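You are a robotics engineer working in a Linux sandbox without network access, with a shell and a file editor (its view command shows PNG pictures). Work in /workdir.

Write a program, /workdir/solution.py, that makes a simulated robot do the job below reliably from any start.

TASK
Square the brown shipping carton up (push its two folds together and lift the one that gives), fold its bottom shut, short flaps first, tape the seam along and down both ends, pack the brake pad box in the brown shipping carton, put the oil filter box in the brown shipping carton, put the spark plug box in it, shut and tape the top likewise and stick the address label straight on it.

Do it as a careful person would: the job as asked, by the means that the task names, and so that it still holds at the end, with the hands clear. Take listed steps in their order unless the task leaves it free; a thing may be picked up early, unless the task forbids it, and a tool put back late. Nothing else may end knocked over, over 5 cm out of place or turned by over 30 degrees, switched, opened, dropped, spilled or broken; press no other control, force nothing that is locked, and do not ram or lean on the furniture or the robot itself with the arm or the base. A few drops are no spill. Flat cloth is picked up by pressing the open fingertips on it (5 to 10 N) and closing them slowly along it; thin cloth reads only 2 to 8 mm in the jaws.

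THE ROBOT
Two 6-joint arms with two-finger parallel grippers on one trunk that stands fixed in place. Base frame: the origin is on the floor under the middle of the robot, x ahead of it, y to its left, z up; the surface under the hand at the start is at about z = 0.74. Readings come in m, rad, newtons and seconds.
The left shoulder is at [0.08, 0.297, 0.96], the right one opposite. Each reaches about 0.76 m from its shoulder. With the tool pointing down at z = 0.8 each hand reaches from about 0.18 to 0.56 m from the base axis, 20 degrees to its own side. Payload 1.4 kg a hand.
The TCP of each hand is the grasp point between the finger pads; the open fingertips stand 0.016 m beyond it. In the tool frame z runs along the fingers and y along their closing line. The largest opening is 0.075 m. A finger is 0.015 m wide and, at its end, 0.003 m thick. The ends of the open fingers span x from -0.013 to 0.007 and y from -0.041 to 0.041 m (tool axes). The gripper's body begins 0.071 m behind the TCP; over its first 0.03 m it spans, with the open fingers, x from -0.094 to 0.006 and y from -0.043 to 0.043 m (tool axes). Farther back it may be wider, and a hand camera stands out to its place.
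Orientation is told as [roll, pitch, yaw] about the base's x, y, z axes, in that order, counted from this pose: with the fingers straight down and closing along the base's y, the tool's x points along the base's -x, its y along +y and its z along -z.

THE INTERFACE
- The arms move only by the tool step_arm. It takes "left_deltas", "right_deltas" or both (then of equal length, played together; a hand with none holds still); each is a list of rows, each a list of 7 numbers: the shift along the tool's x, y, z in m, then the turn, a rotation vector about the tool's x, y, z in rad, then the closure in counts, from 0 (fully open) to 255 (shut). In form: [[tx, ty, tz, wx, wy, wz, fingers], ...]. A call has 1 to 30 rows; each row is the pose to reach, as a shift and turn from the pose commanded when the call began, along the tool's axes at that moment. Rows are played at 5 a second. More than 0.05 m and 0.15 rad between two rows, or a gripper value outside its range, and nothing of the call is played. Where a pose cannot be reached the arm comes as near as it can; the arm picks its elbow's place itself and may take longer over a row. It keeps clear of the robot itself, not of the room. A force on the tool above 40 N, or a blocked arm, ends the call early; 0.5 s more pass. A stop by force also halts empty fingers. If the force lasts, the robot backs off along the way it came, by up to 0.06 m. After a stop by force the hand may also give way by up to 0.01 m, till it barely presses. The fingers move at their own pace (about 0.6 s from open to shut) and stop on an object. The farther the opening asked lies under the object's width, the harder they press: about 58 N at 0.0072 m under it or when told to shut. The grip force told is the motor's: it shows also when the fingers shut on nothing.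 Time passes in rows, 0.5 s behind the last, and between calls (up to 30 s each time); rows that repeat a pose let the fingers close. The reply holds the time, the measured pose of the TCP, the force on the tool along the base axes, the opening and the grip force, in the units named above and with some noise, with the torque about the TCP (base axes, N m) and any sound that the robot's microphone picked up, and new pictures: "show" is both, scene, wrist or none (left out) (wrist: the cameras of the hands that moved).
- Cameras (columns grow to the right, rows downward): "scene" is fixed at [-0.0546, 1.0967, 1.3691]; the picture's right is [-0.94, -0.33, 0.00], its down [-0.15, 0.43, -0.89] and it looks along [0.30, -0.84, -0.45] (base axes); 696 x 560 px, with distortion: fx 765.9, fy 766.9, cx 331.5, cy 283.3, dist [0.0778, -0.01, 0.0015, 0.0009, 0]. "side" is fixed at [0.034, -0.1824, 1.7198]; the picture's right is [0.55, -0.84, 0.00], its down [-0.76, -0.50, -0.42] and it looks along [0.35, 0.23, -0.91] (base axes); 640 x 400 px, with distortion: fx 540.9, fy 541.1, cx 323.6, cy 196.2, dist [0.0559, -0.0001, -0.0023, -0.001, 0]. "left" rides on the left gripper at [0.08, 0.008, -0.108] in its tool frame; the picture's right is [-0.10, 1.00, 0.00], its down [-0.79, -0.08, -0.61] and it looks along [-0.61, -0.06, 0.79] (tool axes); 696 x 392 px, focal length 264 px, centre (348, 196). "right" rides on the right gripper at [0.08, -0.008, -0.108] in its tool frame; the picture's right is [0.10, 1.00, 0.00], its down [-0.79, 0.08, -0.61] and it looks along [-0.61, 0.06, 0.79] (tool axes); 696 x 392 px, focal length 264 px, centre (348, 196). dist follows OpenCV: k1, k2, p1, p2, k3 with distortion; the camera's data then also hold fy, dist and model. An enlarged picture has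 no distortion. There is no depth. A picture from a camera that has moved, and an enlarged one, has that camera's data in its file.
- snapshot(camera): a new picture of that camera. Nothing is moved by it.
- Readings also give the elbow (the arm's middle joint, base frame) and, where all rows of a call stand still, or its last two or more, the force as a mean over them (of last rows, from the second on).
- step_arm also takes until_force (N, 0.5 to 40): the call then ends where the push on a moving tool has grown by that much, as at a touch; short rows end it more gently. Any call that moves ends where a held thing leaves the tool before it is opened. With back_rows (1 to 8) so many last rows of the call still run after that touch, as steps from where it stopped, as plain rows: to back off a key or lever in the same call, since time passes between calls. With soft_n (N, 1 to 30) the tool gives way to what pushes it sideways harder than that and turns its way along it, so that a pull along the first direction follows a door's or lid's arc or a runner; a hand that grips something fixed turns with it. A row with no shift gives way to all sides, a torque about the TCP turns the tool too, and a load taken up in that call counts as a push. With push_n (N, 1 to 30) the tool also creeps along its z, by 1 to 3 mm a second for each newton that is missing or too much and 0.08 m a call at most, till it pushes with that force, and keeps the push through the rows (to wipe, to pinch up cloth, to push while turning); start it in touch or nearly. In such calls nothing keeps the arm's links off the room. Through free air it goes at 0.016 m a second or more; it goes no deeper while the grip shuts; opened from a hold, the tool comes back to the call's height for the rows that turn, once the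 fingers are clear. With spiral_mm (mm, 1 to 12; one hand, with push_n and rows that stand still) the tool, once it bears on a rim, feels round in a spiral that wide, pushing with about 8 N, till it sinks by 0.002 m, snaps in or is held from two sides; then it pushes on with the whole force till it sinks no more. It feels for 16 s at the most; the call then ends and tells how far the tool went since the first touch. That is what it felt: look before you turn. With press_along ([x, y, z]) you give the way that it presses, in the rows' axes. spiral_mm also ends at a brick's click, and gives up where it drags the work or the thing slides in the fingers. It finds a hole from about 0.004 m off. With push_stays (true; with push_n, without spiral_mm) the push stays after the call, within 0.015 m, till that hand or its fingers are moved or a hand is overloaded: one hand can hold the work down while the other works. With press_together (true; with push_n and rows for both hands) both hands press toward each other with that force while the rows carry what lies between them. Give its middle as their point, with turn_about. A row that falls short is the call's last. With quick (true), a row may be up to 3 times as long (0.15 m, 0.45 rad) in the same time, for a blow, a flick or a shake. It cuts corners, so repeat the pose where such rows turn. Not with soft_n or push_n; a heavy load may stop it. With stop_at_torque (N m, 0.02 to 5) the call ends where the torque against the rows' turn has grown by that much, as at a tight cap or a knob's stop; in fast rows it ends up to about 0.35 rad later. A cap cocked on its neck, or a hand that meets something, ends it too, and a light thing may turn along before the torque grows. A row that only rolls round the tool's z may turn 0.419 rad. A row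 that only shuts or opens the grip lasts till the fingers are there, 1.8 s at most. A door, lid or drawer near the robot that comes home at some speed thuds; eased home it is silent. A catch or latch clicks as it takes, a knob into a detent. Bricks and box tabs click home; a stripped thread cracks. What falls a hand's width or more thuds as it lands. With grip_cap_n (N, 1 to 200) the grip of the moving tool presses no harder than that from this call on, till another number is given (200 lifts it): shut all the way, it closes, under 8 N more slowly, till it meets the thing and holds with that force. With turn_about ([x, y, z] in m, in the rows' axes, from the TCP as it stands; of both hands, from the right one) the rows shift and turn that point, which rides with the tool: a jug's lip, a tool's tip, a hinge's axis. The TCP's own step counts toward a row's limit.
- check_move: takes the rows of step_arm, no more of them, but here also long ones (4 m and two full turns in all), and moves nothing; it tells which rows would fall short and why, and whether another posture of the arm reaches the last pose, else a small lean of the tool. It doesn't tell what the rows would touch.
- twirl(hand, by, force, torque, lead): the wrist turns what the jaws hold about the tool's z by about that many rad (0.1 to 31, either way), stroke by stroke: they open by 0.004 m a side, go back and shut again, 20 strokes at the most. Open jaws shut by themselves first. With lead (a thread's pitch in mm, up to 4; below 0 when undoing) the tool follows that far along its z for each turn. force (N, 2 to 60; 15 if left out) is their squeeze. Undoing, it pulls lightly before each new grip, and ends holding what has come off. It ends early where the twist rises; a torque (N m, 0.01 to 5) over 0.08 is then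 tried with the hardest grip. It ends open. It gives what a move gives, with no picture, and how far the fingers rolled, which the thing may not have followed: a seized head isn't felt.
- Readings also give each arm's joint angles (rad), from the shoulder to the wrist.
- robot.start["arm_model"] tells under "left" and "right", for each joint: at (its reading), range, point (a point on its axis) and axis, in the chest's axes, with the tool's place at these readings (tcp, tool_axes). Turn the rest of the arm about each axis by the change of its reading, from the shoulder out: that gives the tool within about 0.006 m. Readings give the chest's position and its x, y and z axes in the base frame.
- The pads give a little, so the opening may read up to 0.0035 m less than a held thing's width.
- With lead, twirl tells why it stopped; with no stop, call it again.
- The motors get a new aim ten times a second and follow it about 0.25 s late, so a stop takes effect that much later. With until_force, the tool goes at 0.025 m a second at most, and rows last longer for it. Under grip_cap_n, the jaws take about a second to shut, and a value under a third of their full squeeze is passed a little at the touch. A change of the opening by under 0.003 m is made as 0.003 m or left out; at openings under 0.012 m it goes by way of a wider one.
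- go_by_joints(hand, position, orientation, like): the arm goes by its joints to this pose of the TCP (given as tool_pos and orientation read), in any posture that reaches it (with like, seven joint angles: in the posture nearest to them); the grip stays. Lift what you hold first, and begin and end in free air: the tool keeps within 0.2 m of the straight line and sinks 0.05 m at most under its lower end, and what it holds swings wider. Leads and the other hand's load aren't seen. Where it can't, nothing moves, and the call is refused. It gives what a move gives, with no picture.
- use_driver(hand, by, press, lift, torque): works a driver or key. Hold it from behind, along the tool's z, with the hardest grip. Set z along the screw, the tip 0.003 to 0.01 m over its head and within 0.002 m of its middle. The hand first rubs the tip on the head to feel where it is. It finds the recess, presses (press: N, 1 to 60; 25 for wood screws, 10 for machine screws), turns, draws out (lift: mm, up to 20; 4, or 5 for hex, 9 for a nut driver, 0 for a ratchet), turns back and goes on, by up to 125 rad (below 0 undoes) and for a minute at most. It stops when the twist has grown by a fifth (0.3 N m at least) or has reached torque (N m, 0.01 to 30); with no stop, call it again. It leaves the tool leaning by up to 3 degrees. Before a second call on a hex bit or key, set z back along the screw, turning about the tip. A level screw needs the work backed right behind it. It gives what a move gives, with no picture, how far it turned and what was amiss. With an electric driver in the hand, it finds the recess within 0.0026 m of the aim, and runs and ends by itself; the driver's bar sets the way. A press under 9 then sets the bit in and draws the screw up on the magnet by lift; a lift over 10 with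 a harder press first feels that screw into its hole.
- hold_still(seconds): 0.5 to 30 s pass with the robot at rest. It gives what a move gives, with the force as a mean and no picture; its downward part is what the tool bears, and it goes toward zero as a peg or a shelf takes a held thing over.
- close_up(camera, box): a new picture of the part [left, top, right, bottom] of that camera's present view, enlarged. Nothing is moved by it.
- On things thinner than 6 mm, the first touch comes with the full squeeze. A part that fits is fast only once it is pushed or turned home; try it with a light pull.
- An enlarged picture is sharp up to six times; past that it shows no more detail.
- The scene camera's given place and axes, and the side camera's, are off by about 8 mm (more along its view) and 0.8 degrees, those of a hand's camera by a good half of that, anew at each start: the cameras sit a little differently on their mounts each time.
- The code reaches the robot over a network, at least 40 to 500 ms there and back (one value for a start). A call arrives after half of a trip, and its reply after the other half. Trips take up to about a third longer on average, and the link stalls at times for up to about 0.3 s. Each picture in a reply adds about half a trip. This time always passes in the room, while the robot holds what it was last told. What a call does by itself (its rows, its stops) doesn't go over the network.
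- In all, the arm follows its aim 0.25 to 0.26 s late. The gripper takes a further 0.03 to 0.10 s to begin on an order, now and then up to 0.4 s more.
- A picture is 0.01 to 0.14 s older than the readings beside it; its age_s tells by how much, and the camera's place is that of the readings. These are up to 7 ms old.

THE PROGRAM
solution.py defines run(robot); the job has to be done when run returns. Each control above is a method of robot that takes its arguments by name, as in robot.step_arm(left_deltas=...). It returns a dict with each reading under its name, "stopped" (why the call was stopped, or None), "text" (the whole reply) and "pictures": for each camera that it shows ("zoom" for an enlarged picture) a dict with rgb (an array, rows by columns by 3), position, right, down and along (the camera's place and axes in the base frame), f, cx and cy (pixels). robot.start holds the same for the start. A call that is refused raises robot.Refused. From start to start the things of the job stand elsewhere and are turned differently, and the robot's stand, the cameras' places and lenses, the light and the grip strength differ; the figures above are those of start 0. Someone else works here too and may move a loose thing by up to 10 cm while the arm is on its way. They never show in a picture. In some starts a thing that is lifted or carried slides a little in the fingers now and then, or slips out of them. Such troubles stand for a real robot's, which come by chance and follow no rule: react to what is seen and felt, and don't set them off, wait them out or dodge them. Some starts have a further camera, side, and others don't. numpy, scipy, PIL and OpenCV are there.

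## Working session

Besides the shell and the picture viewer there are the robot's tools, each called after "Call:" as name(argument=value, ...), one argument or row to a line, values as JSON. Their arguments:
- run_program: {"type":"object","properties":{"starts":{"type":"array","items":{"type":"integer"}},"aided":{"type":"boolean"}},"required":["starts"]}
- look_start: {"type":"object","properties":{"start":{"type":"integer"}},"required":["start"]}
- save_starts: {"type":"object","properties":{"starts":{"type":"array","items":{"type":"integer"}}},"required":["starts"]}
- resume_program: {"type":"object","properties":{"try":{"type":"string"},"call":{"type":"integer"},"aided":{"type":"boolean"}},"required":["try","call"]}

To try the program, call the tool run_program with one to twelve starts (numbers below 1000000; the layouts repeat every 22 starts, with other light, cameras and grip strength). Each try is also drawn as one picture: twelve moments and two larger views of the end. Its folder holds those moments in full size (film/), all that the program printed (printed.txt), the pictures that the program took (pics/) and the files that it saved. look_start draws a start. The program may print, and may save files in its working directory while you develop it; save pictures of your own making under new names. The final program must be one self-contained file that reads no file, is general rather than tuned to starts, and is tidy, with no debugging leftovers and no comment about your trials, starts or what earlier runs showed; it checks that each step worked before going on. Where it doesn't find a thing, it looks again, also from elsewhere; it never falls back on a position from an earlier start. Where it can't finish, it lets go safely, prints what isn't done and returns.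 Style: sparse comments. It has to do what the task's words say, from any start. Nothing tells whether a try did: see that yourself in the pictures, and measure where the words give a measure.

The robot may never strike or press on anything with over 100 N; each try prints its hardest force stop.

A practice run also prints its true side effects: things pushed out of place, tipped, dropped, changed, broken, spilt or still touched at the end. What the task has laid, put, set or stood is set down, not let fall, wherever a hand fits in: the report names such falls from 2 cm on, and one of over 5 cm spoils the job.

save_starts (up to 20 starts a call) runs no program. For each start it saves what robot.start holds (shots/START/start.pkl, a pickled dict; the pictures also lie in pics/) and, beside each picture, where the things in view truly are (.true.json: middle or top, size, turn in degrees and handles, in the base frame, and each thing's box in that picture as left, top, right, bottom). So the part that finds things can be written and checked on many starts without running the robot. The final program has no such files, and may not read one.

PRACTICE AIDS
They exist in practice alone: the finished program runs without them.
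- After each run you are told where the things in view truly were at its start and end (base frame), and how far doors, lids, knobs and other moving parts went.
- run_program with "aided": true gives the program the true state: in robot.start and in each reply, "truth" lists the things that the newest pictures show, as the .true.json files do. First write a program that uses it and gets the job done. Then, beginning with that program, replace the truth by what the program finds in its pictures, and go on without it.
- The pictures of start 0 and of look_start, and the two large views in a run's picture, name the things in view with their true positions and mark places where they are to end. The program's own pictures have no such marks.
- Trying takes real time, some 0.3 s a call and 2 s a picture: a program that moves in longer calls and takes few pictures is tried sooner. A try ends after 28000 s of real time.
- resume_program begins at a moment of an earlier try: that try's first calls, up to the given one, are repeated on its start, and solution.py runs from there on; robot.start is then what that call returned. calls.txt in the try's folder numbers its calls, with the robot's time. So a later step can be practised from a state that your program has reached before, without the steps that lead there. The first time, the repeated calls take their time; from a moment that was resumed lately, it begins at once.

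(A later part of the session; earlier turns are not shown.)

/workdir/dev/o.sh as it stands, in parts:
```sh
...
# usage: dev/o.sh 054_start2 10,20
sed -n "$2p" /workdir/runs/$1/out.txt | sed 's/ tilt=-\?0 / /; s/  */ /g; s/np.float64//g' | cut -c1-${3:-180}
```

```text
truly, at the end (base frame, m): brown shipping carton middle [0.466, 0.02, 0.792], turned -92.0 degrees; brake pad box middle [0.362, 0.072, 0.761], turned -92.0 degrees; brown shipping carton inside top [0.389, 0.023, 0.748], turned -92.0 degrees; oil filter box middle [0.422, 0.01, 0.766], turned 87.0 degrees; spark plug box middle [0.359, -0.03, 0.76], turned -92.0 degrees; address label middle [0.367, 0.024, 0.845], turned -2.0 degrees; brown shipping carton left wall middle [0.393, 0.126, 0.792], turned to 87.4 degrees (shut 90.0, open 0.0); brown shipping carton left top flap middle [0.393, 0.088, 0.839], turned to 90.0 degrees (shut 90.0, open 0.0); label feeder middle [0.539, -0.459, 0.777], turned -88.0 degrees; red tape gun middle [0.451, -0.586, 0.769], turned 1.0 degrees; brown shipping carton back top flap middle [0.35, 0.018, 0.843], turned to 90.3 degrees (shut 90.0, open 0.0); brown shipping carton right wall middle [0.385, -0.087, 0.792], turned to 87.4 degrees (shut 90.0, open 0.0); brown shipping carton left bottom flap middle [0.393, 0.088, 0.745], turned to 89.7 degrees (shut 90.0, open 0.0); brown shipping carton right top flap middle [0.385, -0.049, 0.839], turned to 90.0 degrees (shut 90.0, open 0.0); brown shipping carton front top flap middle [0.428, 0.021, 0.843], turned to 90.2 degrees (shut 90.0, open 0.0); brown shipping carton back wall middle [0.312, 0.019, 0.792], turned to 92.6 degrees (shut 90.0, open 0.0)
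truly, parts that move: brown shipping carton back bottom flap turns from 90 (shut) to 0 (open) degrees: 0 at the start, 0 to 90.3 on the way, 90 at the end; brown shipping carton right bottom flap turns from 90 (shut) to 0 (open) degrees: -0 at the start, -0.1 to 149.6 on the way, 89.7 at the end; brown shipping carton back wall turns from 90 (shut) to 0 (open) degrees: 178 at the start, 45 to 178 on the way, 92.6 at the end; brown shipping carton right wall turns from 90 (shut) to 0 (open) degrees: 2 at the start, 2 to 135 on the way, 87.4 at the end; brown shipping carton left bottom flap turns from 90 (shut) to 0 (open) degrees: 0 at the start, 0 to 154.1 on the way, 89.7 at the end; brown shipping carton front bottom flap turns from 90 (shut) to 0 (open) degrees: 0 at the start, 0 to 90.3 on the way, 90 at the end; brown shipping carton left wall turns from 90 (shut) to 0 (open) degrees: 2 at the start, 2 to 135 on the way, 87.4 at the end; brown shipping carton back top flap turns from 90 (shut) to 0 (open) degrees: 0 at the start, -2.2 to 90.3 on the way, 90.3 at the end
[('42_stick', 888)] The carton is packed, taped and labelled.

start 68: the program ran to its end; ended at 1258 s after 800 calls; force stops 0; side effects: none; picture: runs/063_start68/film.png
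truly, at the start (base frame, m): brown shipping carton middle [0.502, 0.044, 0.742], turned -92.0 degrees; brake pad box middle [0.478, 0.267, 0.754], turned 5.0 degrees; brown shipping carton inside top [0.457, 0.046, 0.818], turned -92.0 degrees; oil filter box middle [0.681, 0.178, 0.761], turned -159.0 degrees; spark plug box middle [0.401, 0.404, 0.752], turned -125.0 degrees; address label middle [0.585, -0.314, 0.815], turned -92.0 degrees; brown shipping carton back bottom flap middle [0.408, -0.103, 0.751], turned to 0.0 degrees (shut 90.0, open 0.0); brown shipping carton front bottom flap middle [0.413, 0.047, 0.742], turned to 0.0 degrees (shut 90.0, open 0.0); brown shipping carton left bottom flap middle [0.418, 0.077, 0.748], turned to 0.0 degrees (shut 90.0, open 0.0); brown shipping carton back wall middle [0.497, -0.106, 0.751], turned to 178.0 degrees (shut 90.0, open 0.0); brown shipping carton left wall middle [0.503, 0.074, 0.748], turned to 2.0 degrees (shut 90.0, open 0.0); brown shipping carton back top flap middle [0.585, -0.109, 0.751], turned to 0.0 degrees (shut 90.0, open 0.0); brown shipping carton front top flap middle [0.59, 0.041, 0.742], turned to 0.0 degrees (shut 90.0, open 0.0); brown shipping carton left top flap middle [0.587, 0.071, 0.748], turned to 0.0 degrees (shut 90.0, open 0.0)
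truly, at the end (base frame, m): brown shipping carton middle [0.494, 0.02, 0.792], turned -92.0 degrees; brake pad box middle [0.389, 0.069, 0.761], turned 88.0 degrees; oil filter box middle [0.452, 0.008, 0.767], turned 87.0 degrees; address label middle [0.392, 0.024, 0.845], turned -1.0 degrees; brown shipping carton left wall middle [0.42, 0.126, 0.792], turned to 87.5 degrees (shut 90.0, open 0.0); red tape gun middle [0.518, -0.437, 0.769], turned -2.0 degrees; brown shipping carton left top flap middle [0.42, 0.088, 0.839], turned to 90.0 degrees (shut 90.0, open 0.0); brown shipping carton back top flap middle [0.378, 0.017, 0.843], turned to 90.3 degrees (shut 90.0, open 0.0); brown shipping carton right wall middle [0.414, -0.087, 0.792], turned to 87.5 degrees (shut 90.0, open 0.0); brown shipping carton left bottom flap middle [0.42, 0.088, 0.745], turned to 89.7 degrees (shut 90.0, open 0.0); label feeder middle [0.611, -0.315, 0.777], turned -92.0 degrees; brown shipping carton back wall middle [0.34, 0.019, 0.792], turned to 92.5 degrees (shut 90.0, open 0.0); brown shipping carton right top flap middle [0.413, -0.049, 0.839], turned to 90.0 degrees (shut 90.0, open 0.0); brown shipping carton front top flap middle [0.455, 0.022, 0.843], turned to 90.2 degrees (shut 90.0, open 0.0); brown shipping carton back bottom flap middle [0.378, 0.017, 0.742], turned to 90.0 degrees (shut 90.0, open 0.0)
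truly, parts that move: brown shipping carton back bottom flap turns from 90 (shut) to 0 (open) degrees: 0 at the start, 0 to 90.3 on the way, 90 at the end; brown shipping carton front bottom flap turns from 90 (shut) to 0 (open) degrees: 0 at the start, 0 to 90.4 on the way, 90 at the end; brown shipping carton left bottom flap turns from 90 (shut) to 0 (open) degrees: 0 at the start, 0 to 155.9 on the way, 89.7 at the end; brown shipping carton back wall turns from 90 (shut) to 0 (open) degrees: 178 at the start, 45 to 178 on the way, 92.5 at the end; brown shipping carton left wall turns from 90 (shut) to 0 (open) degrees: 2 at the start, 2 to 135 on the way, 87.5 at the end; brown shipping carton back top flap turns from 90 (shut) to 0 (open) degrees: 0 at the start, -0.3 to 90.3 on the way, 90.3 at the end; brown shipping carton front top flap turns from 90 (shut) to 0 (open) degrees: 0 at the start, -8.6 to 90.3 on the way, 90.2 at the end; brown shipping carton left top flap turns from 90 (shut) to 0 (open) degrees: 0 at the start, -51 to 146.3 on the way, 90 at the end
[('38_stick', 800)] The carton is packed, taped and labelled.

start 69: the program ran to its end; ended at 1456 s after 987 calls; force stops 0; side effects: none; picture: runs/063_start69/film.png
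truly, at the start (base frame, m): brown shipping carton middle [0.423, -0.062, 0.742], turned -97.0 degrees; brake pad box middle [0.496, 0.211, 0.754], turned 80.0 degrees; brown shipping carton inside top [0.379, -0.057, 0.818], turned -97.0 degrees; oil filter box middle [0.519, 0.075, 0.761], turned 72.0 degrees; spark plug box middle [0.404, 0.26, 0.752], turned -132.0 degrees; address label middle [0.475, -0.426, 0.815], turned -97.0 degrees; brown shipping carton back bottom flap middle [0.317, -0.2, 0.751], turned to 0.0 degrees (shut 90.0, open 0.0); brown shipping carton front bottom flap middle [0.335, -0.051, 0.742], turned to 0.0 degrees (shut 90.0, open 0.0); brown shipping carton back wall middle [0.405, -0.211, 0.751], turned to 178.0 degrees (shut 90.0, open 0.0); brown shipping carton left bottom flap middle [0.343, -0.022, 0.748], turned to 0.0 degrees (shut 90.0, open 0.0); brown shipping carton left wall middle [0.427, -0.032, 0.748], turned to 2.0 degrees (shut 90.0, open 0.0); brown shipping carton back top flap middle [0.493, -0.222, 0.751], turned to 0.0 degrees (shut 90.0, open 0.0); brown shipping carton front top flap middle [0.511, -0.073, 0.742], turned to 0.0 degrees (shut 90.0, open 0.0); brown shipping carton left top flap middle [0.511, -0.042, 0.748], turned to 0.0 degrees (shut 90.0, open 0.0); label feeder middle [0.501, -0.429, 0.777], turned -97.0 degrees
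truly, at the end (base frame, m): brown shipping carton middle [0.468, 0.019, 0.792], turned -93.0 degrees; address label middle [0.364, 0.027, 0.845], turned -3.0 degrees; red tape gun middle [0.399, -0.544, 0.769], turned -7.0 degrees; label feeder middle [0.501, -0.429, 0.777], turned -97.0 degrees; brown shipping carton left wall middle [0.396, 0.126, 0.792], turned to 87.6 degrees (shut 90.0, open 0.0); brown shipping carton left top flap middle [0.396, 0.088, 0.839], turned to 90.0 degrees (shut 90.0, open 0.0); brown shipping carton back top flap middle [0.352, 0.018, 0.843], turned to 90.3 degrees (shut 90.0, open 0.0); brown shipping carton right wall middle [0.386, -0.087, 0.792], turned to 87.6 degrees (shut 90.0, open 0.0); brown shipping carton front top flap middle [0.43, 0.021, 0.843], turned to 90.2 degrees (shut 90.0, open 0.0); brown shipping carton right top flap middle [0.386, -0.049, 0.839], turned to 90.0 degrees (shut 90.0, open 0.0); brown shipping carton back wall middle [0.314, 0.02, 0.792], turned to 92.4 degrees (shut 90.0, open 0.0)
truly, parts that move: brown shipping carton back bottom flap turns from 90 (shut) to 0 (open) degrees: 0 at the start, -1.3 to 90.3 on the way, 90 at the end; brown shipping carton front bottom flap turns from 90 (shut) to 0 (open) degrees: 0 at the start, 0 to 90.4 on the way, 90 at the end; brown shipping carton back wall turns from 90 (shut) to 0 (open) degrees: 178 at the start, 45 to 178 on the way, 92.4 at the end; brown shipping carton left bottom flap turns from 90 (shut) to 0 (open) degrees: 0 at the start, -0.6 to 155.5 on the way, 89.7 at the end; brown shipping carton left wall turns from 90 (shut) to 0 (open) degrees: 2 at the start, 2 to 135 on the way, 87.6 at the end; brown shipping carton back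 top flap turns from 90 (shut) to 0 (open) degrees: 0 at the start, 0 to 90.3 on the way, 90.3 at the end; brown shipping carton front top flap turns from 90 (shut) to 0 (open) degrees: 0 at the start, -9.7 to 90.3 on the way, 90.2 at the end; brown shipping carton left top flap turns from 90 (shut) to 0 (open) degrees: 0 at the start, -45.7 to 146.2 on the way, 90 at the end
[('41_stick', 987)] The carton is packed, taped and labelled.

start 71: the program ran to its end; ended at 1517 s after 936 calls; force stops 0; side effects: none; picture: runs/063_start71/film.png
truly, at the start (base frame, m): brown shipping carton middle [0.378, 0.035, 0.742], turned -83.0 degrees; brake pad box middle [0.407, 0.219, 0.754], turned 141.0 degrees; brown shipping carton inside top [0.334, 0.029, 0.818], turned -83.0 degrees; oil filter box middle [0.606, 0.286, 0.761], turned 99.0 degrees; spark plug box middle [0.267, 0.338, 0.752], turned 69.0 degrees; address label middle [0.509, -0.316, 0.815], turned -98.0 degrees; brown shipping carton back bottom flap middle [0.309, -0.125, 0.751], turned to 0.0 degrees (shut 90.0, open 0.0); brown shipping carton back wall middle [0.397, -0.114, 0.751], turned to 178.0 degrees (shut 90.0, open 0.0); brown shipping carton front bottom flap middle [0.29, 0.024, 0.742], turned to 0.0 degrees (shut 90.0, open 0.0); brown shipping carton left bottom flap middle [0.29, 0.054, 0.748], turned to 0.0 degrees (shut 90.0, open 0.0); brown shipping carton left wall middle [0.374, 0.065, 0.748], turned to 2.0 degrees (shut 90.0, open 0.0); brown shipping carton back top flap middle [0.485, -0.102, 0.751], turned to 0.0 degrees (shut 90.0, open 0.0); brown shipping carton front top flap middle [0.466, 0.046, 0.742], turned to 0.0 degrees (shut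 90.0, open 0.0); brown shipping carton left top flap middle [0.458, 0.076, 0.748], turned to 0.0 degrees (shut 90.0, open 0.0); leaflet middle [0.653, -0.007, 0.873], turned -87.0 degrees; label feeder middle [0.535, -0.319, 0.777], turned -98.0 degrees
truly, at the end (base frame, m): brown shipping carton middle [0.467, 0.019, 0.792], turned -92.0 degrees; address label middle [0.361, 0.022, 0.845], turned -1.0 degrees; red tape gun middle [0.419, -0.49, 0.769], turned -4.0 degrees; brown shipping carton left wall middle [0.393, 0.125, 0.792], turned to 87.4 degrees (shut 90.0, open 0.0); brown shipping carton left top flap middle [0.394, 0.087, 0.839], turned to 90.0 degrees (shut 90.0, open 0.0); label feeder middle [0.535, -0.319, 0.777], turned -98.0 degrees; brown shipping carton back top flap middle [0.351, 0.016, 0.843], turned to 90.3 degrees (shut 90.0, open 0.0); brown shipping carton right wall middle [0.387, -0.089, 0.792], turned to 87.4 degrees (shut 90.0, open 0.0); brown shipping carton right top flap middle [0.386, -0.05, 0.839], turned to 90.0 degrees (shut 90.0, open 0.0); brown shipping carton front top flap middle [0.429, 0.02, 0.843], turned to 90.2 degrees (shut 90.0, open 0.0); brown shipping carton back wall middle [0.313, 0.017, 0.792], turned to 92.6 degrees (shut 90.0, open 0.0)
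truly, parts that move: brown shipping carton back bottom flap turns from 90 (shut) to 0 (open) degrees: 0 at the start, 0 to 90.3 on the way, 90 at the end; brown shipping carton back wall turns from 90 (shut) to 0 (open) degrees: 178 at the start, 45 to 178 on the way, 92.6 at the end; brown shipping carton front bottom flap turns from 90 (shut) to 0 (open) degrees: 0 at the start, 0 to 90.3 on the way, 90 at the end; brown shipping carton left bottom flap turns from 90 (shut) to 0 (open) degrees: 0 at the start, 0 to 152.6 on the way, 89.7 at the end; brown shipping carton left wall turns from 90 (shut) to 0 (open) degrees: 2 at the start, 2 to 135 on the way, 87.4 at the end; brown shipping carton back top flap turns from 90 (shut) to 0 (open) degrees: 0 at the start, -0.2 to 90.3 on the way, 90.3 at the end; brown shipping carton front top flap turns from 90 (shut) to 0 (open) degrees: 0 at the start, -7.9 to 90.3 on the way, 90.2 at the end; brown shipping carton left top flap turns from 90 (shut) to 0 (open) degrees: 0 at the start, -49.5 to 146.2 on the way, 90 at the end
[('39_stick', 936)] The carton is packed, taped and labelled.

start 73: the program ran to its end; ended at 1272 s after 730 calls; force stops 0; side effects: none; picture: runs/063_start73/film.png
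truly, at the start (base frame, m): brown shipping carton middle [0.399, 0.037, 0.742], turned -96.0 degrees; brake pad box middle [0.581, 0.14, 0.754], turned 126.0 degrees; brown shipping carton inside top [0.355, 0.041, 0.818], turned -96.0 degrees; oil filter box middle [0.457, 0.212, 0.761], turned 88.0 degrees; spark plug box middle [0.576, 0.301, 0.752], turned -115.0 degrees; address label middle [0.487, -0.368, 0.815], turned -84.0 degrees; brown shipping carton back bottom flap middle [0.295, -0.103, 0.751], turned to 0.0 degrees (shut 90.0, open 0.0); brown shipping carton back wall middle [0.384, -0.112, 0.751], turned to 178.0 degrees (shut 90.0, open 0.0); brown shipping carton front bottom flap middle [0.311, 0.046, 0.742], turned to 0.0 degrees (shut 90.0, open 0.0); brown shipping carton back top flap middle [0.472, -0.121, 0.751], turned to 0.0 degrees (shut 90.0, open 0.0); brown shipping carton left bottom flap middle [0.318, 0.076, 0.748], turned to 0.0 degrees (shut 90.0, open 0.0); brown shipping carton left wall middle [0.402, 0.067, 0.748], turned to 2.0 degrees (shut 90.0, open 0.0); brown shipping carton front top flap middle [0.488, 0.028, 0.742], turned to 0.0 degrees (shut 90.0, open 0.0); brown shipping carton left top flap middle [0.487, 0.058, 0.748], turned to 0.0 degrees (shut 90.0, open 0.0); label feeder middle [0.512, -0.366, 0.777], turned -84.0 degrees
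truly, at the end (base frame, m): brown shipping carton middle [0.476, 0.019, 0.792], turned -92.0 degrees; brake pad box middle [0.372, 0.072, 0.761], turned -92.0 degrees; brown shipping carton inside top [0.4, 0.022, 0.748], turned -92.0 degrees; oil filter box middle [0.433, 0.009, 0.766], turned 87.0 degrees; spark plug box middle [0.373, -0.032, 0.76], turned 89.0 degrees; address label middle [0.373, 0.022, 0.845], turned -2.0 degrees; label feeder middle [0.512, -0.366, 0.777], turned -84.0 degrees; brown shipping carton left wall middle [0.403, 0.126, 0.792], turned to 87.4 degrees (shut 90.0, open 0.0); brown shipping carton left top flap middle [0.404, 0.087, 0.839], turned to 90.0 degrees (shut 90.0, open 0.0); red tape gun middle [0.453, -0.556, 0.769], turned -24.0 degrees; brown shipping carton back top flap middle [0.361, 0.017, 0.843], turned to 90.3 degrees (shut 90.0, open 0.0); brown shipping carton right wall middle [0.396, -0.088, 0.792], turned to 87.4 degrees (shut 90.0, open 0.0); brown shipping carton left bottom flap middle [0.404, 0.087, 0.745], turned to 89.7 degrees (shut 90.0, open 0.0); brown shipping carton right top flap middle [0.396, -0.05, 0.839], turned to 90.0 degrees (shut 90.0, open 0.0); brown shipping carton front top flap middle [0.438, 0.021, 0.843], turned to 90.2 degrees (shut 90.0, open 0.0); brown shipping carton back wall middle [0.323, 0.018, 0.792], turned to 92.6 degrees (shut 90.0, open 0.0)
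truly, parts that move: brown shipping carton back bottom flap turns from 90 (shut) to 0 (open) degrees: 0 at the start, 0 to 90.3 on the way, 90 at the end; brown shipping carton back wall turns from 90 (shut) to 0 (open) degrees: 178 at the start, 45 to 178 on the way, 92.6 at the end; brown shipping carton front bottom flap turns from 90 (shut) to 0 (open) degrees: 0 at the start, 0 to 90.3 on the way, 90 at the end; brown shipping carton back top flap turns from 90 (shut) to 0 (open) degrees: 0 at the start, -0.3 to 90.3 on the way, 90.3 at the end; brown shipping carton left bottom flap turns from 90 (shut) to 0 (open) degrees: 0 at the start, 0 to 153.1 on the way, 89.7 at the end; brown shipping carton left wall turns from 90 (shut) to 0 (open) degrees: 2 at the start, 2 to 135 on the way, 87.4 at the end; brown shipping carton front top flap turns from 90 (shut) to 0 (open) degrees: 0 at the start, -9.7 to 90.3 on the way, 90.2 at the end; brown shipping carton left top flap turns from 90 (shut) to 0 (open) degrees: 0 at the start, -51.2 to 146.2 on the way, 90 at the end
[('37_stick', 730)] The carton is packed, taped and labelled.

start 74: the program ran to its end; ended at 1086 s after 794 calls; force stops 0; side effects: none; picture: runs/063_start74/film.png
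truly, at the start (base frame, m): brown shipping carton middle [0.312, 0.014, 0.742], turned -76.0 degrees; brake pad box middle [0.491, 0.175, 0.754], turned 17.0 degrees; brown shipping carton inside top [0.269, 0.003, 0.818], turned -76.0 degrees; oil filter box middle [0.344, 0.378, 0.761], turned 48.0 degrees; spark plug box middle [0.307, 0.24, 0.752], turned -163.0 degrees; address label middle [0.457, -0.355, 0.815], turned -79.0 degrees; brown shipping carton front bottom flap middle [0.226, -0.008, 0.742], turned to 0.0 degrees (shut 90.0, open 0.0); brown shipping carton left bottom flap middle [0.222, 0.022, 0.748], turned to 0.0 degrees (shut 90.0, open 0.0); brown shipping carton left wall middle [0.304, 0.043, 0.748], turned to 2.0 degrees (shut 90.0, open 0.0); brown shipping carton back bottom flap middle [0.263, -0.153, 0.751], turned to 0.0 degrees (shut 90.0, open 0.0); brown shipping carton back wall middle [0.349, -0.131, 0.751], turned to 178.0 degrees (shut 90.0, open 0.0); brown shipping carton left top flap middle [0.387, 0.064, 0.748], turned to 0.0 degrees (shut 90.0, open 0.0); brown shipping carton front top flap middle [0.398, 0.036, 0.742], turned to 0.0 degrees (shut 90.0, open 0.0); brown shipping carton back top flap middle [0.435, -0.109, 0.751], turned to 0.0 degrees (shut 90.0, open 0.0); label feeder middle [0.482, -0.35, 0.777], turned -79.0 degrees; leaflet middle [0.701, -0.08, 0.873], turned -83.0 degrees
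truly, at the end (base frame, m): brown shipping carton middle [0.469, 0.021, 0.792], turned -92.0 degrees; address label middle [0.372, 0.023, 0.845], turned -2.0 degrees; label feeder middle [0.482, -0.35, 0.777], turned -79.0 degrees; brown shipping carton left wall middle [0.396, 0.128, 0.792], turned to 87.7 degrees (shut 90.0, open 0.0); brown shipping carton left top flap middle [0.396, 0.089, 0.839], turned to 90.0 degrees (shut 90.0, open 0.0); red tape gun middle [0.524, -0.53, 0.769], turned 14.0 degrees; brown shipping carton back top flap middle [0.354, 0.019, 0.843], turned to 90.3 degrees (shut 90.0, open 0.0); brown shipping carton right wall middle [0.388, -0.086, 0.792], turned to 87.7 degrees (shut 90.0, open 0.0); brown shipping carton front top flap middle [0.431, 0.022, 0.843], turned to 90.2 degrees (shut 90.0, open 0.0); brown shipping carton back wall middle [0.316, 0.021, 0.792], turned to 92.3 degrees (shut 90.0, open 0.0); brown shipping carton right top flap middle [0.388, -0.048, 0.839], turned to 90.0 degrees (shut 90.0, open 0.0)
truly, parts that move: brown shipping carton front bottom flap turns from 90 (shut) to 0 (open) degrees: 0 at the start, 0 to 90.3 on the way, 90 at the end; brown shipping carton left bottom flap turns from 90 (shut) to 0 (open) degrees: 0 at the start, 0 to 155.3 on the way, 89.7 at the end; brown shipping carton left wall turns from 90 (shut) to 0 (open) degrees: 2 at the start, 2 to 135 on the way, 87.7 at the end; brown shipping carton back bottom flap turns from 90 (shut) to 0 (open) degrees: 0 at the start, 0 to 90.3 on the way, 90 at the end; brown shipping carton back wall turns from 90 (shut) to 0 (open) degrees: 178 at the start, 45 to 178 on the way, 92.3 at the end; brown shipping carton left top flap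 turns from 90 (shut) to 0 (open) degrees: 0 at the start, -51.4 to 146.2 on the way, 90 at the end; brown shipping carton front top flap turns from 90 (shut) to 0 (open) degrees: 0 at the start, -9.3 to 90.3 on the way, 90.2 at the end; brown shipping carton back top flap turns from 90 (shut) to 0 (open) degrees: 0 at the start, 0 to 90.3 on the way, 90.3 at the end
[('37_stick', 794)] The carton is packed, taped and labelled.

start 76: the program ran to its end; ended at 1375 s after 915 calls; force stops 0; side effects: none; picture: runs/063_start76/film.png
truly, at the start (base frame, m): brown shipping carton middle [0.477, -0.066, 0.742], turned -106.0 degrees; brake pad box middle [0.477, 0.188, 0.754], turned 87.0 degrees; brown shipping carton inside top [0.434, -0.054, 0.818], turned -106.0 degrees; oil filter box middle [0.3, 0.135, 0.761], turned 54.0 degrees; spark plug box middle [0.392, 0.135, 0.752], turned 65.0 degrees; address label middle [0.47, -0.42, 0.815], turned -108.0 degrees; brown shipping carton back bottom flap middle [0.351, -0.186, 0.751], turned to 0.0 degrees (shut 90.0, open 0.0); brown shipping carton back wall middle [0.436, -0.21, 0.751], turned to 178.0 degrees (shut 90.0, open 0.0); brown shipping carton front bottom flap middle [0.392, -0.042, 0.742], turned to 0.0 degrees (shut 90.0, open 0.0); brown shipping carton back top flap middle [0.522, -0.235, 0.751], turned to 0.0 degrees (shut 90.0, open 0.0); brown shipping carton left bottom flap middle [0.404, -0.014, 0.748], turned to 0.0 degrees (shut 90.0, open 0.0); brown shipping carton left wall middle [0.485, -0.037, 0.748], turned to 2.0 degrees (shut 90.0, open 0.0); brown shipping carton front top flap middle [0.563, -0.09, 0.742], turned to 0.0 degrees (shut 90.0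, open 0.0); brown shipping carton left top flap middle [0.567, -0.06, 0.748], turned to 0.0 degrees (shut 90.0, open 0.0); label feeder middle [0.494, -0.428, 0.777], turned -108.0 degrees; leaflet middle [0.727, -0.299, 0.873], turned -92.0 degrees
truly, at the end (base frame, m): brown shipping carton middle [0.466, 0.021, 0.792], turned -91.0 degrees; address label middle [0.361, 0.024, 0.845], turned 0.0 degrees; label feeder middle [0.494, -0.428, 0.777], turned -108.0 degrees; brown shipping carton left wall middle [0.391, 0.126, 0.792], turned to 87.4 degrees (shut 90.0, open 0.0); brown shipping carton left top flap middle [0.392, 0.088, 0.839], turned to 90.0 degrees (shut 90.0, open 0.0); brown shipping carton back top flap middle [0.351, 0.016, 0.843], turned to 90.3 degrees (shut 90.0, open 0.0); red tape gun middle [0.474, -0.625, 0.769], turned -10.0 degrees; brown shipping carton right wall middle [0.388, -0.088, 0.792], turned to 87.4 degrees (shut 90.0, open 0.0); brown shipping carton front top flap middle [0.428, 0.022, 0.843], turned to 90.2 degrees (shut 90.0, open 0.0); brown shipping carton right top flap middle [0.387, -0.049, 0.839], turned to 90.0 degrees (shut 90.0, open 0.0); brown shipping carton back wall middle [0.313, 0.017, 0.792], turned to 92.6 degrees (shut 90.0, open 0.0)
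truly, parts that move: brown shipping carton back bottom flap turns from 90 (shut) to 0 (open) degrees: 0 at the start, -0.9 to 90.4 on the way, 90 at the end; brown shipping carton back wall turns from 90 (shut) to 0 (open) degrees: 178 at the start, 45 to 178 on the way, 92.6 at the end; brown shipping carton front bottom flap turns from 90 (shut) to 0 (open) degrees: 0 at the start, -1.5 to 90.4 on the way, 90 at the end; brown shipping carton back top flap turns from 90 (shut) to 0 (open) degrees: 0 at the start, -1.1 to 90.3 on the way, 90.3 at the end; brown shipping carton left bottom flap turns from 90 (shut) to 0 (open) degrees: 0 at the start, -0.1 to 155 on the way, 89.7 at the end; brown shipping carton left wall turns from 90 (shut) to 0 (open) degrees: 2 at the start, 2 to 135 on the way, 87.4 at the end; brown shipping carton front top flap turns from 90 (shut) to 0 (open) degrees: 0 at the start, -7.6 to 90.3 on the way, 90.2 at the end; brown shipping carton left top flap turns from 90 (shut) to 0 (open) degrees: 0 at the start, -50.8 to 146.3 on the way, 90 at the end
[('41_stick', 915)] The carton is packed, taped and labelled.
```

```bash
cd /workdir; cp -r src /workdir/dev/src_063; for d in runs/063_start*; do echo "== $d"; grep -n "NO SIDE\|STOP\|trying\|moved\|BAD\|between\|planned\|no path\|thud\|leant\|reach\|fell\|hardest" $d/out.txt | grep -v "open f=" | cut -c1-150; done; cat runs/063_start66/printed.txt | tail -5 | cut -c1-300
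```

```text
== runs/063_start18
1:NO SIDE CAMERA
66:  msg 177 left hand out of reach, approached as far as the arm can: row 5 (row 5: the arm would meet the other arm; short by 0.005 m and 0.035 rad)
73:BAD 18 #189 carton 0.62 0 0 0 0 0 -1 0 0 0 2 1 -6 -11 3s
76:BAD 19 #195 carton 0.66 0 -1 0 0 0 -1 0 0 0 2 1 -6 -11 4s
134:  msg 289 left hand out of reach, approached as far as the arm can: row 3 (row 3: the arm would meet the other arm; short by 0.009 m and 0.035 rad
196:BAD 40 #406 carton 0.81 1 0 0 0 0 -1 0 -1 -10 0 0 0 0 2s
201:BAD 42 #423 carton 0.76 1 0 0 0 0 -1 0 -1 -10 0 0 0 0 2s
205:BAD 43 #436 carton 0.66 1 -1 0 0 0 1 0 -2 -11 0 0 0 0 2s
211:BAD 45 #453 carton 0.67 1 0 0 0 0 1 0 -2 -11 0 0 0 0 2s
215:BAD 46 #464 carton 0.68 1 1 0 0 0 1 0 -2 -11 0 0 0 0 4s
221:BAD 48 #484 carton 0.75 1 2 0 0 0 1 0 -2 -11 0 0 0 0 5s
225:BAD 49 #494 carton 0.74 1 2 0 0 0 1 0 -2 -10 0 0 0 0 4s
234:  msg 508 left hand out of reach, approached as far as the arm can: row 2 (row 2: the arm would meet the other arm; short by 0.008 m and 0.017 rad
== runs/063_start38
1:NO SIDE CAMERA
29:BAD 6 #74 oil filter box 0.46 0 9 -4 1s
30:the oil filter box has moved
34:the oil filter box cannot be taken as planned
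37:BAD 8 #83 oil filter box 0.46 0 8 0 3s
38:the oil filter box cannot be taken as planned
== runs/063_start51
1:NO SIDE CAMERA
24:  STOP 64 stopped in row 2 (left hand): the held thing left the tool; the commanded pose is now the 
25:trying to bring the goods to hand: stopped in row 2 (left hand): the held thing left the tool; the commanded pose is now the measured one
33:  STOP 83 stopped in row 3 (left hand): the held thing left the tool; the commanded pose is now the 
34:trying to bring the goods to hand: stopped in row 3 (left hand): the held thing left the tool; the commanded pose is now the measured one
223:  msg 506 the left forearm leant on something, up to 4 N
== runs/063_start53
104:BAD 22 #257 carton 0.66 -1 0 0 0 0 -2 -1 0 0 -7 0 -1 -2 2s
109:BAD 24 #274 carton 0.67 -1 0 0 0 0 -2 0 0 0 -7 0 -1 -2 2s
== runs/063_start66
1:NO SIDE CAMERA
61:  STOP 180 stopped in row 6 (right hand): the force on the tool passed its limit at 40 N (the reading
62:trying to square the carton: stopped in row 6 (right hand): the force on the tool passed its limit at 40 N (the readings are from after the stop); 
68:BAD 18 #192 oil filter box 0.60 -32 -2 -1 1s
69:the carton has moved
80:BAD 20 #210 gun 0.00 379 -550 36 4s
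335:trying to tape the seam: the tape does not run all the way
385:trying to tape the seam: the tape does not run all the way
455:BAD 93 #935 feeder 0.29 397 -288 -12 1s
== runs/063_start67
1:NO SIDE CAMERA
55:  msg 159 heard: thud
253:  STOP 552 stopped in row 7 (left hand): the held thing left the tool; the commanded pose is now the 
254:trying to pack the spark plug box: stopped in row 7 (left hand): the held thing left the tool; the commanded pose is now the measured one
257:BAD 57 #562 spark plug box 0.00 -65 21 43 1s
342:  msg 746 left hand out of reach, approached as far as the arm can: row 4 (row 4: the arm would meet the other arm; short by 0.009 m and 0.017 rad
== runs/063_start68
1:NO SIDE CAMERA
209:  STOP 467 stopped in row 2 (left hand): the held thing left the tool; the commanded pose is now the 
210:trying to pack the oil filter box: stopped in row 2 (left hand): the held thing left the tool; the commanded pose is now the measured one
== runs/063_start69
36:trying to bring the goods to hand: the jaws missed the spark plug box
69:BAD 18 #218 carton 0.54 1 1 0 -8 0 0 0 0 0 -1 0 0 0 19s
71:BAD 19 #224 carton 0.38 1 1 0 -8 0 0 0 0 0 -1 0 0 0 13s
72:BAD 20 #229 carton 0.62 1 1 0 -8 0 0 0 0 0 -1 0 0 0 3s
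== runs/063_start71
23:the brake pad box is not between the fingers
27:the brake pad box has moved
84:BAD 21 #237 carton 0.84 0 0 0 0 0 -2 0 0 0 0 0 -1 -8 3s
87:BAD 22 #244 carton 0.68 -1 0 0 0 0 -2 0 0 0 0 0 -1 -8 2s
93:BAD 23 #256 carton 0.68 0 -1 0 0 0 0 0 0 0 0 0 8 1 4s
98:BAD 24 #264 carton 0.87 -1 0 0 0 0 -1 0 0 0 0 0 8 1 2s
107:BAD 25 #281 carton 0.87 -1 0 0 1 0 -1 -2 0 0 -1 0 8 1 3s
112:BAD 26 #288 carton 0.84 -1 -1 0 0 0 -1 -2 0 0 0 0 8 1 2s
120:BAD 27 #304 carton 0.67 -1 -1 0 0 0 -2 0 0 0 -1 0 8 1 2s
125:BAD 29 #331 carton 0.78 0 0 0 0 0 -2 0 0 0 -1 0 8 1 2s
127:  STOP 337 stopped in row 6 (right hand): the held thing left the tool; the commanded pose is now the
128:trying to tape the seam: stopped in row 6 (right hand): the held thing left the tool; the commanded pose is now the measured one
== runs/063_start73
1:NO SIDE CAMERA
== runs/063_start74
54:BAD 13 #156 oil filter box 0.37 1 -1 0 2s
132:  msg 300 left hand out of reach, approached as far as the arm can: row 3 (row 3: the arm would meet the other arm; short by 0.019 m and 0.052 rad
== runs/063_start76
107:  msg 294 left hand out of reach, approached as far as the arm can: row 2 (row 2: the arm would meet the other arm; short by 0.008 m and 0.0 rad)
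118:BAD 27 #320 carton 0.69 0 0 0 0 0 -1 0 0 0 1 1 3 8 2s
123:BAD 28 #328 carton 0.92 0 0 0 0 0 -1 0 0 0 1 0 3 8 2s
329:  msg 764 left hand out of reach, approached as far as the arm can: row 4 (row 4: the arm would meet the other arm; short by 0.017 m and 0.052 rad
[('45_stick', 963)] The carton is packed, taped and labelled.
```

View /workdir/runs/063_start66/film.png

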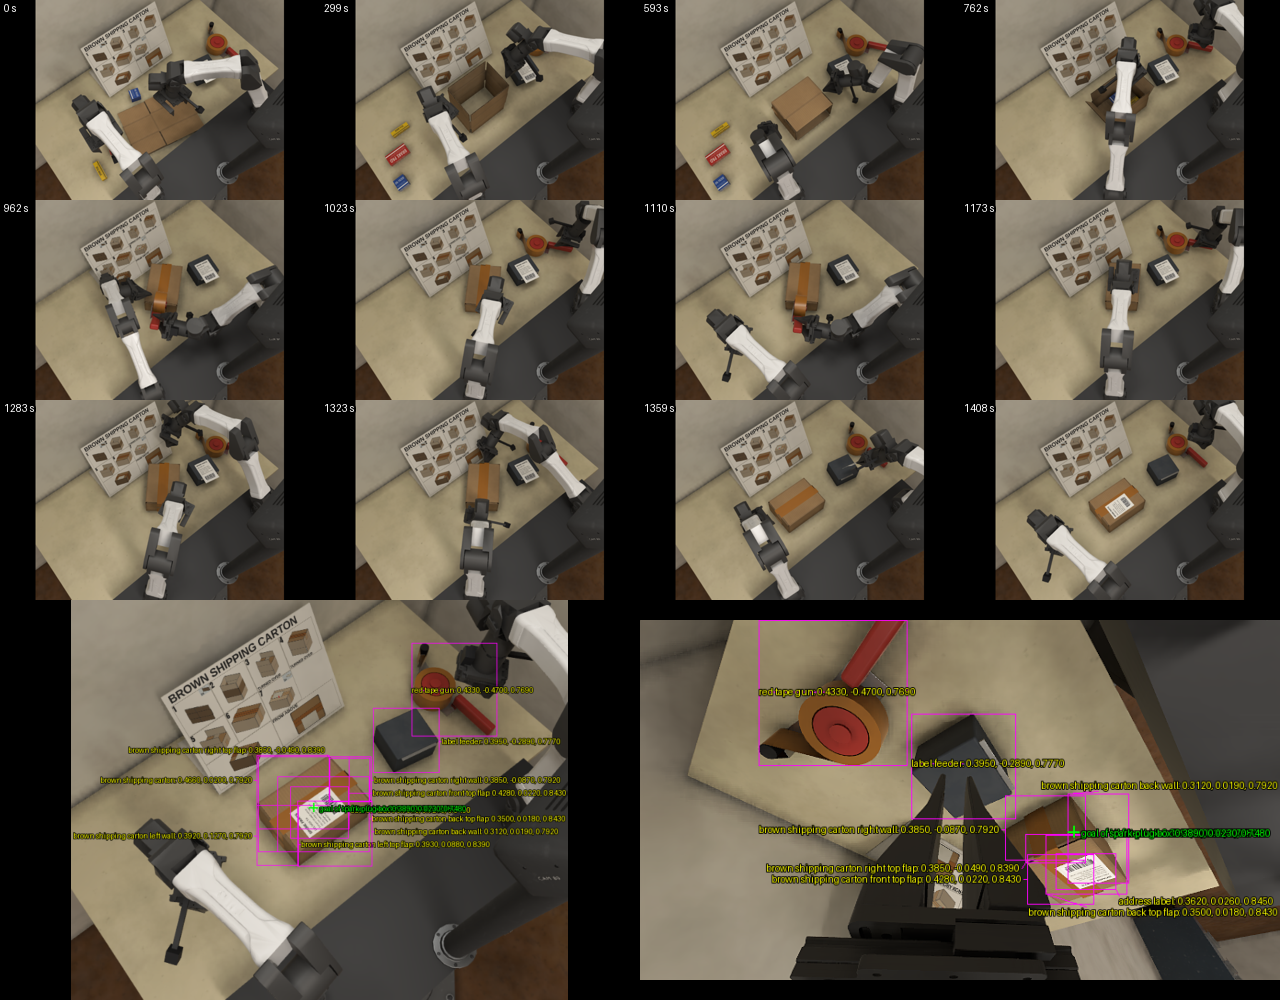

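```bash
cd /workdir && f() { sed -n "$2" runs/063_start$1/out.txt | sed 's/ft=90 bt=90 lt=90 rt=90 //; s/turn=-90 //; s/tilt=-\?0 //' | cut -c1-175; echo ...; }; f 66 50,64p; grep -n "redder" runs/063_start66/out.txt; f 66 '295,303p;318,328p' | grep -v rip; f 67 50,58p; f 67 250,264p; f 51 220,226p
```

```text
#167 open f=8 aim=2 angle=3.6 reach=-0.004 left=0.000 le=[0 0 0] re=[2 5 4]: th=2  c=[361 105 746] yaw=4 turn=-0 FL=[1 6 3] FR=[-3 -9  1]
#168 open f=12 aim=6 angle=6.6 reach=-0.004 left=-0.000 le=[0 0 0] re=[0 4 1]: th=2  c=[361 105 750] yaw=4 turn=-0 tilt=-1 FL=[-2  8  3] FR=[  0 -10  -4]
#169 open f=15 aim=10 angle=10.1 reach=-0.004 left=-0.000 le=[-1  0  0] re=[-2  4 -2]: th=8  c=[360 106 754] yaw=4 turn=0 FL=[ 0 11  4] FR=[  0 -13  -4]
#170 open f=18 aim=16 angle=14.9 reach=-0.004 left=-0.000 le=[-1 -1  0] re=[-3  3 -3]: th=13  c=[359 107 760] yaw=3 turn=-0 FL=[-3 13  4] FR=[  1 -15  -3]
#171 open f=22 aim=23 angle=20.4 reach=-0.004 left=0.000 le=[-1  0  0] re=[-6  1 -7]: th=18  c=[357 109 767] yaw=3 turn=-0 FL=[ 0 16  2] FR=[  1 -18  -1]
#172 open f=18 aim=31 angle=29.1 reach=-0.003 left=0.000 le=[-1  0  0] re=[-6  0 -6]: th=26  c=[357 113 777] yaw=3 turn=-0 FL=[ 1 14  4] FR=[  1 -15   1]
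#173 open f=14 aim=41 angle=38.7 reach=-0.001 left=0.001 le=[-1  1  0] re=[-6 -3 -4]: th=36  c=[356 119 788] yaw=3 turn=-0 FL=[-2  9  4] FR=[  0 -13   3]
#174 open f=12 aim=50 angle=49.5 reach=0.000 left=0.000 le=[0 0 0] re=[-5 -2 -1]: th=47  c=[356 128 799] yaw=3 turn=0 FL=[-2  8  4] FR=[  0 -11   5]
#175 open f=12 aim=61 angle=62.3 reach=0.002 left=0.001 le=[0 1 0] re=[-5  1  3]: th=61  c=[356 142 809] yaw=3 turn=-0 FL=[-2  8  3] FR=[ 0 -9  9]
#178 upright le=[6 5 1] re=[-3 11  3]: th=101  c=[353 193 817] yaw=3 turn=-0 FL=[-2 -5  0] FR=[-3 -3 10]
#179 half le=[0 1 0] re=[-5 11  1]: th=120  c=[352 216 809] yaw=3 turn=-0 FL=[-3 -4 -1] FR=[-4 -1  8]
  STOP 180 stopped in row 6 (right hand): the force on the tool passed its limit at 40 N (the reading
trying to square the carton: stopped in row 6 (right hand): the force on the tool passed its limit at 40 N (the readings are from after the stop); the commanded pose is now th
see 17 #187 carton 0.80 -2 1 0 0 0 0 0 0 0 0 0 0 0 5s
MARK 05_square 187 t 249.9
...
174:redder [15.0 19.0 22.0 21.0 21.0 19.0 18.0]
334:redder [14.0 18.0 22.0 21.0 19.0 -2.0 --]
384:redder [16.0 19.0 22.0 21.0 20.0 -2.0 --]
432:redder [16.0 18.0 22.0 21.0 21.0 -- 20.0]
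#638 -0.119 -0.047 read=[  -2 -117  -47] true=[  -1 -118  -42]: th=88 c=[438 -64 792] yaw=42 FL=[-6  4 16] FR=[-2 -4 -3]
#639 -0.119 -0.02 read=[   6 -117  -16] true=[   7 -118  -12]: th=88 c=[438 -64 792] yaw=42 FL=[-3  2 18] FR=[ 3 -3 -7]
#640 -0.119 -0.002 read=[  4 -98   9] true=[  7 -99  15]: th=88 c=[438 -64 792] yaw=42 FL=[-4  3 15] FR=[ 0 -1 -7]
#641 -0.117 0.016 read=[ -6 -99  18] true=[  -4 -100   22]: th=88 c=[438 -64 792] yaw=42 FL=[-3  3 17] FR=[ 1 -1 -8]
#642 -0.1 0.015 read=[ -6 -86  11] true=[ -3 -86  17]: th=88 c=[438 -64 792] yaw=42 FL=[-1  1 17] FR=[ 6  1 -3]
#643 -0.097 0.012 read=[ -2 -85   9] true=[ -1 -84  14]: th=88 c=[438 -64 792] yaw=42 FL=[-2  0 17] FR=[5 0 2]
#659 0.105 0.012 read=[  2 116   6] true=[  4 120   8]: th=88 c=[438 -64 792] yaw=42 FL=[-3  1 15] FR=[ 1 -6 -5]
#660 0.124 0.008 read=[ -1 129   6] true=[  2 134   8]: th=88 c=[438 -64 792] yaw=42 FL=[ 1  0 15] FR=[-1 -6 -5]
#661 0.128 0 read=[  0 134  -1] true=[  2 136   2]: th=88 c=[438 -64 792] yaw=42 FL=[ 1  0 14] FR=[ 0 -2 -2]
#662 0.121 -0.008 read=[ -5 121  -6] true=[ -3 126  -4]: th=88 c=[439 -64 792] yaw=42 FL=[-1 -1 14] FR=[-3  3  1]
#663 0.121 -0.028 read=[ -5 120 -33] true=[ -3 127 -31]: th=88 c=[439 -64 792] yaw=42 FL=[ 1 -2 15] FR=[-5  3  0]
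  msg 664 heard: snap
#664 0.121 -0.047 read=[  7 121 -36] true=[  8 126 -32]: th=88 c=[439 -64 792] yaw=42 FL=[ 0 -2 15] FR=[-6  2  3]
#665 0.143 -0.045 read=[ -4 141 -45] true=[ -2 145 -43]: th=88 c=[439 -64 792] yaw=42 FL=[-1  0 15] FR=[ 0 -5 -4]
...
#152 open f=26 aim=20 angle=18.3 reach=-0.006 left=-0.001 le=[-1 -1  0] re=[-11   3  -6]: th=17  c=[398 -88 766] yaw=-1 turn=0 FL=[-1 21  4] FR=[  0 -24   2]
#153 open f=22 aim=28 angle=26.0 reach=-0.005 left=0.000 le=[-1  0 -1] re=[-10   2  -6]: th=25  c=[398 -84 775] yaw=-1 turn=0 FL=[-1 16  3] FR=[  0 -19   4]
#154 open f=18 aim=37 angle=36.1 reach=-0.003 left=0.000 le=[-1  0  0] re=[-10   0  -5]: th=34  c=[398 -78 787] yaw=-1 turn=-0 FL=[ 0 12  4] FR=[ -1 -14   4]
#155 open f=14 aim=48 angle=46.1 reach=-0.002 left=-0.000 le=[-1  0  0] re=[-8 -2 -4]: th=44  c=[398 -70 797] yaw=-1 turn=-0 FL=[-1 10  4] FR=[ -1 -12   4]
#156 open f=12 aim=58 angle=57.6 reach=-0.000 left=0.000 le=[0 0 0] re=[-8  0  0]: th=56  c=[398 -59 807] yaw=-1 turn=0 FL=[-1  7  4] FR=[ 0 -9  6]
  msg 159 heard: thud
#159 upright le=[6 0 4] re=[-15 -14 -33]: th=49  c=[394  32 801] yaw=-3 turn=0 FL=[ 1 -1 -2] FR=[ 1 -2  2]
#160 half le=[-2  0  3] re=[-23 -24 -37]: th=43  c=[395  69 795] yaw=-5 turn=-0 FL=[ 0 -1 -2] FR=[-5 -2  0]
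#162 bent le=[-2  0  3] re=[-19 -28 -25]: th=32  c=[400 125 783] yaw=-6 turn=-0 FL=[ 1  0 -3] FR=[-5 -6  2]
...
inside spark plug box 0.0 0.255677039529016
MARK 27_bring 540 t 880.8
see 55 #546 spark plug box 0.84 2 2 1 1s
  STOP 552 stopped in row 7 (left hand): the held thing left the tool; the commanded pose is now the 
trying to pack the spark plug box: stopped in row 7 (left hand): the held thing left the tool; the commanded pose is now the measured one
see 56 #559 carton 0.80 0 0 0 0 0 1 0 -1 -1 0 0 0 0 2s
inside spark plug box 0.0 0.2842724978973928
BAD 57 #562 spark plug box 0.00 -65 21 43 1s
see 58 #566 spark plug box 0.67 0 1 1 1s
inside spark plug box 0.0 0.7888982338099243
park spark plug box left 712 0.6
shift spark plug box left 0 [0.38 0.35 0.74]
see 59 #574 spark plug box 0.76 -1 -1 -1 1s
set down [ 0.0004 -0.0063  0.0026]
see 60 #587 spark plug box 0.87 2 1 0 1s
...
see 49 #500 carton 0.76 1 0 0 0 0 -1 0 2 -3 0 0 0 0 2s
#503 inside le=[ 1 -2 -1] re=[-2  2  1]: th=87 lt=-27 rt=-24 c=[402  21 792] yaw=-3 FL=[-5  2 -2] FR=[ 4 -1  2]
set down [ 0.0023 -0.0043  0.0013]
  msg 506 the left forearm leant on something, up to 4 N
#508 packed le=[ 1  0 -3] re=[-2  1  1]: th=87 lt=-27 rt=-20 c=[399   9 792] yaw=-1 FL=[ 4 -3  0] FR=[ 0  0 -1]
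see 50 #511 carton 0.77 1 0 0 0 0 1 0 2 -3 0 0 0 0 2s
inside brake pad box 0.653846153846154 0.08578637510513036
...
```

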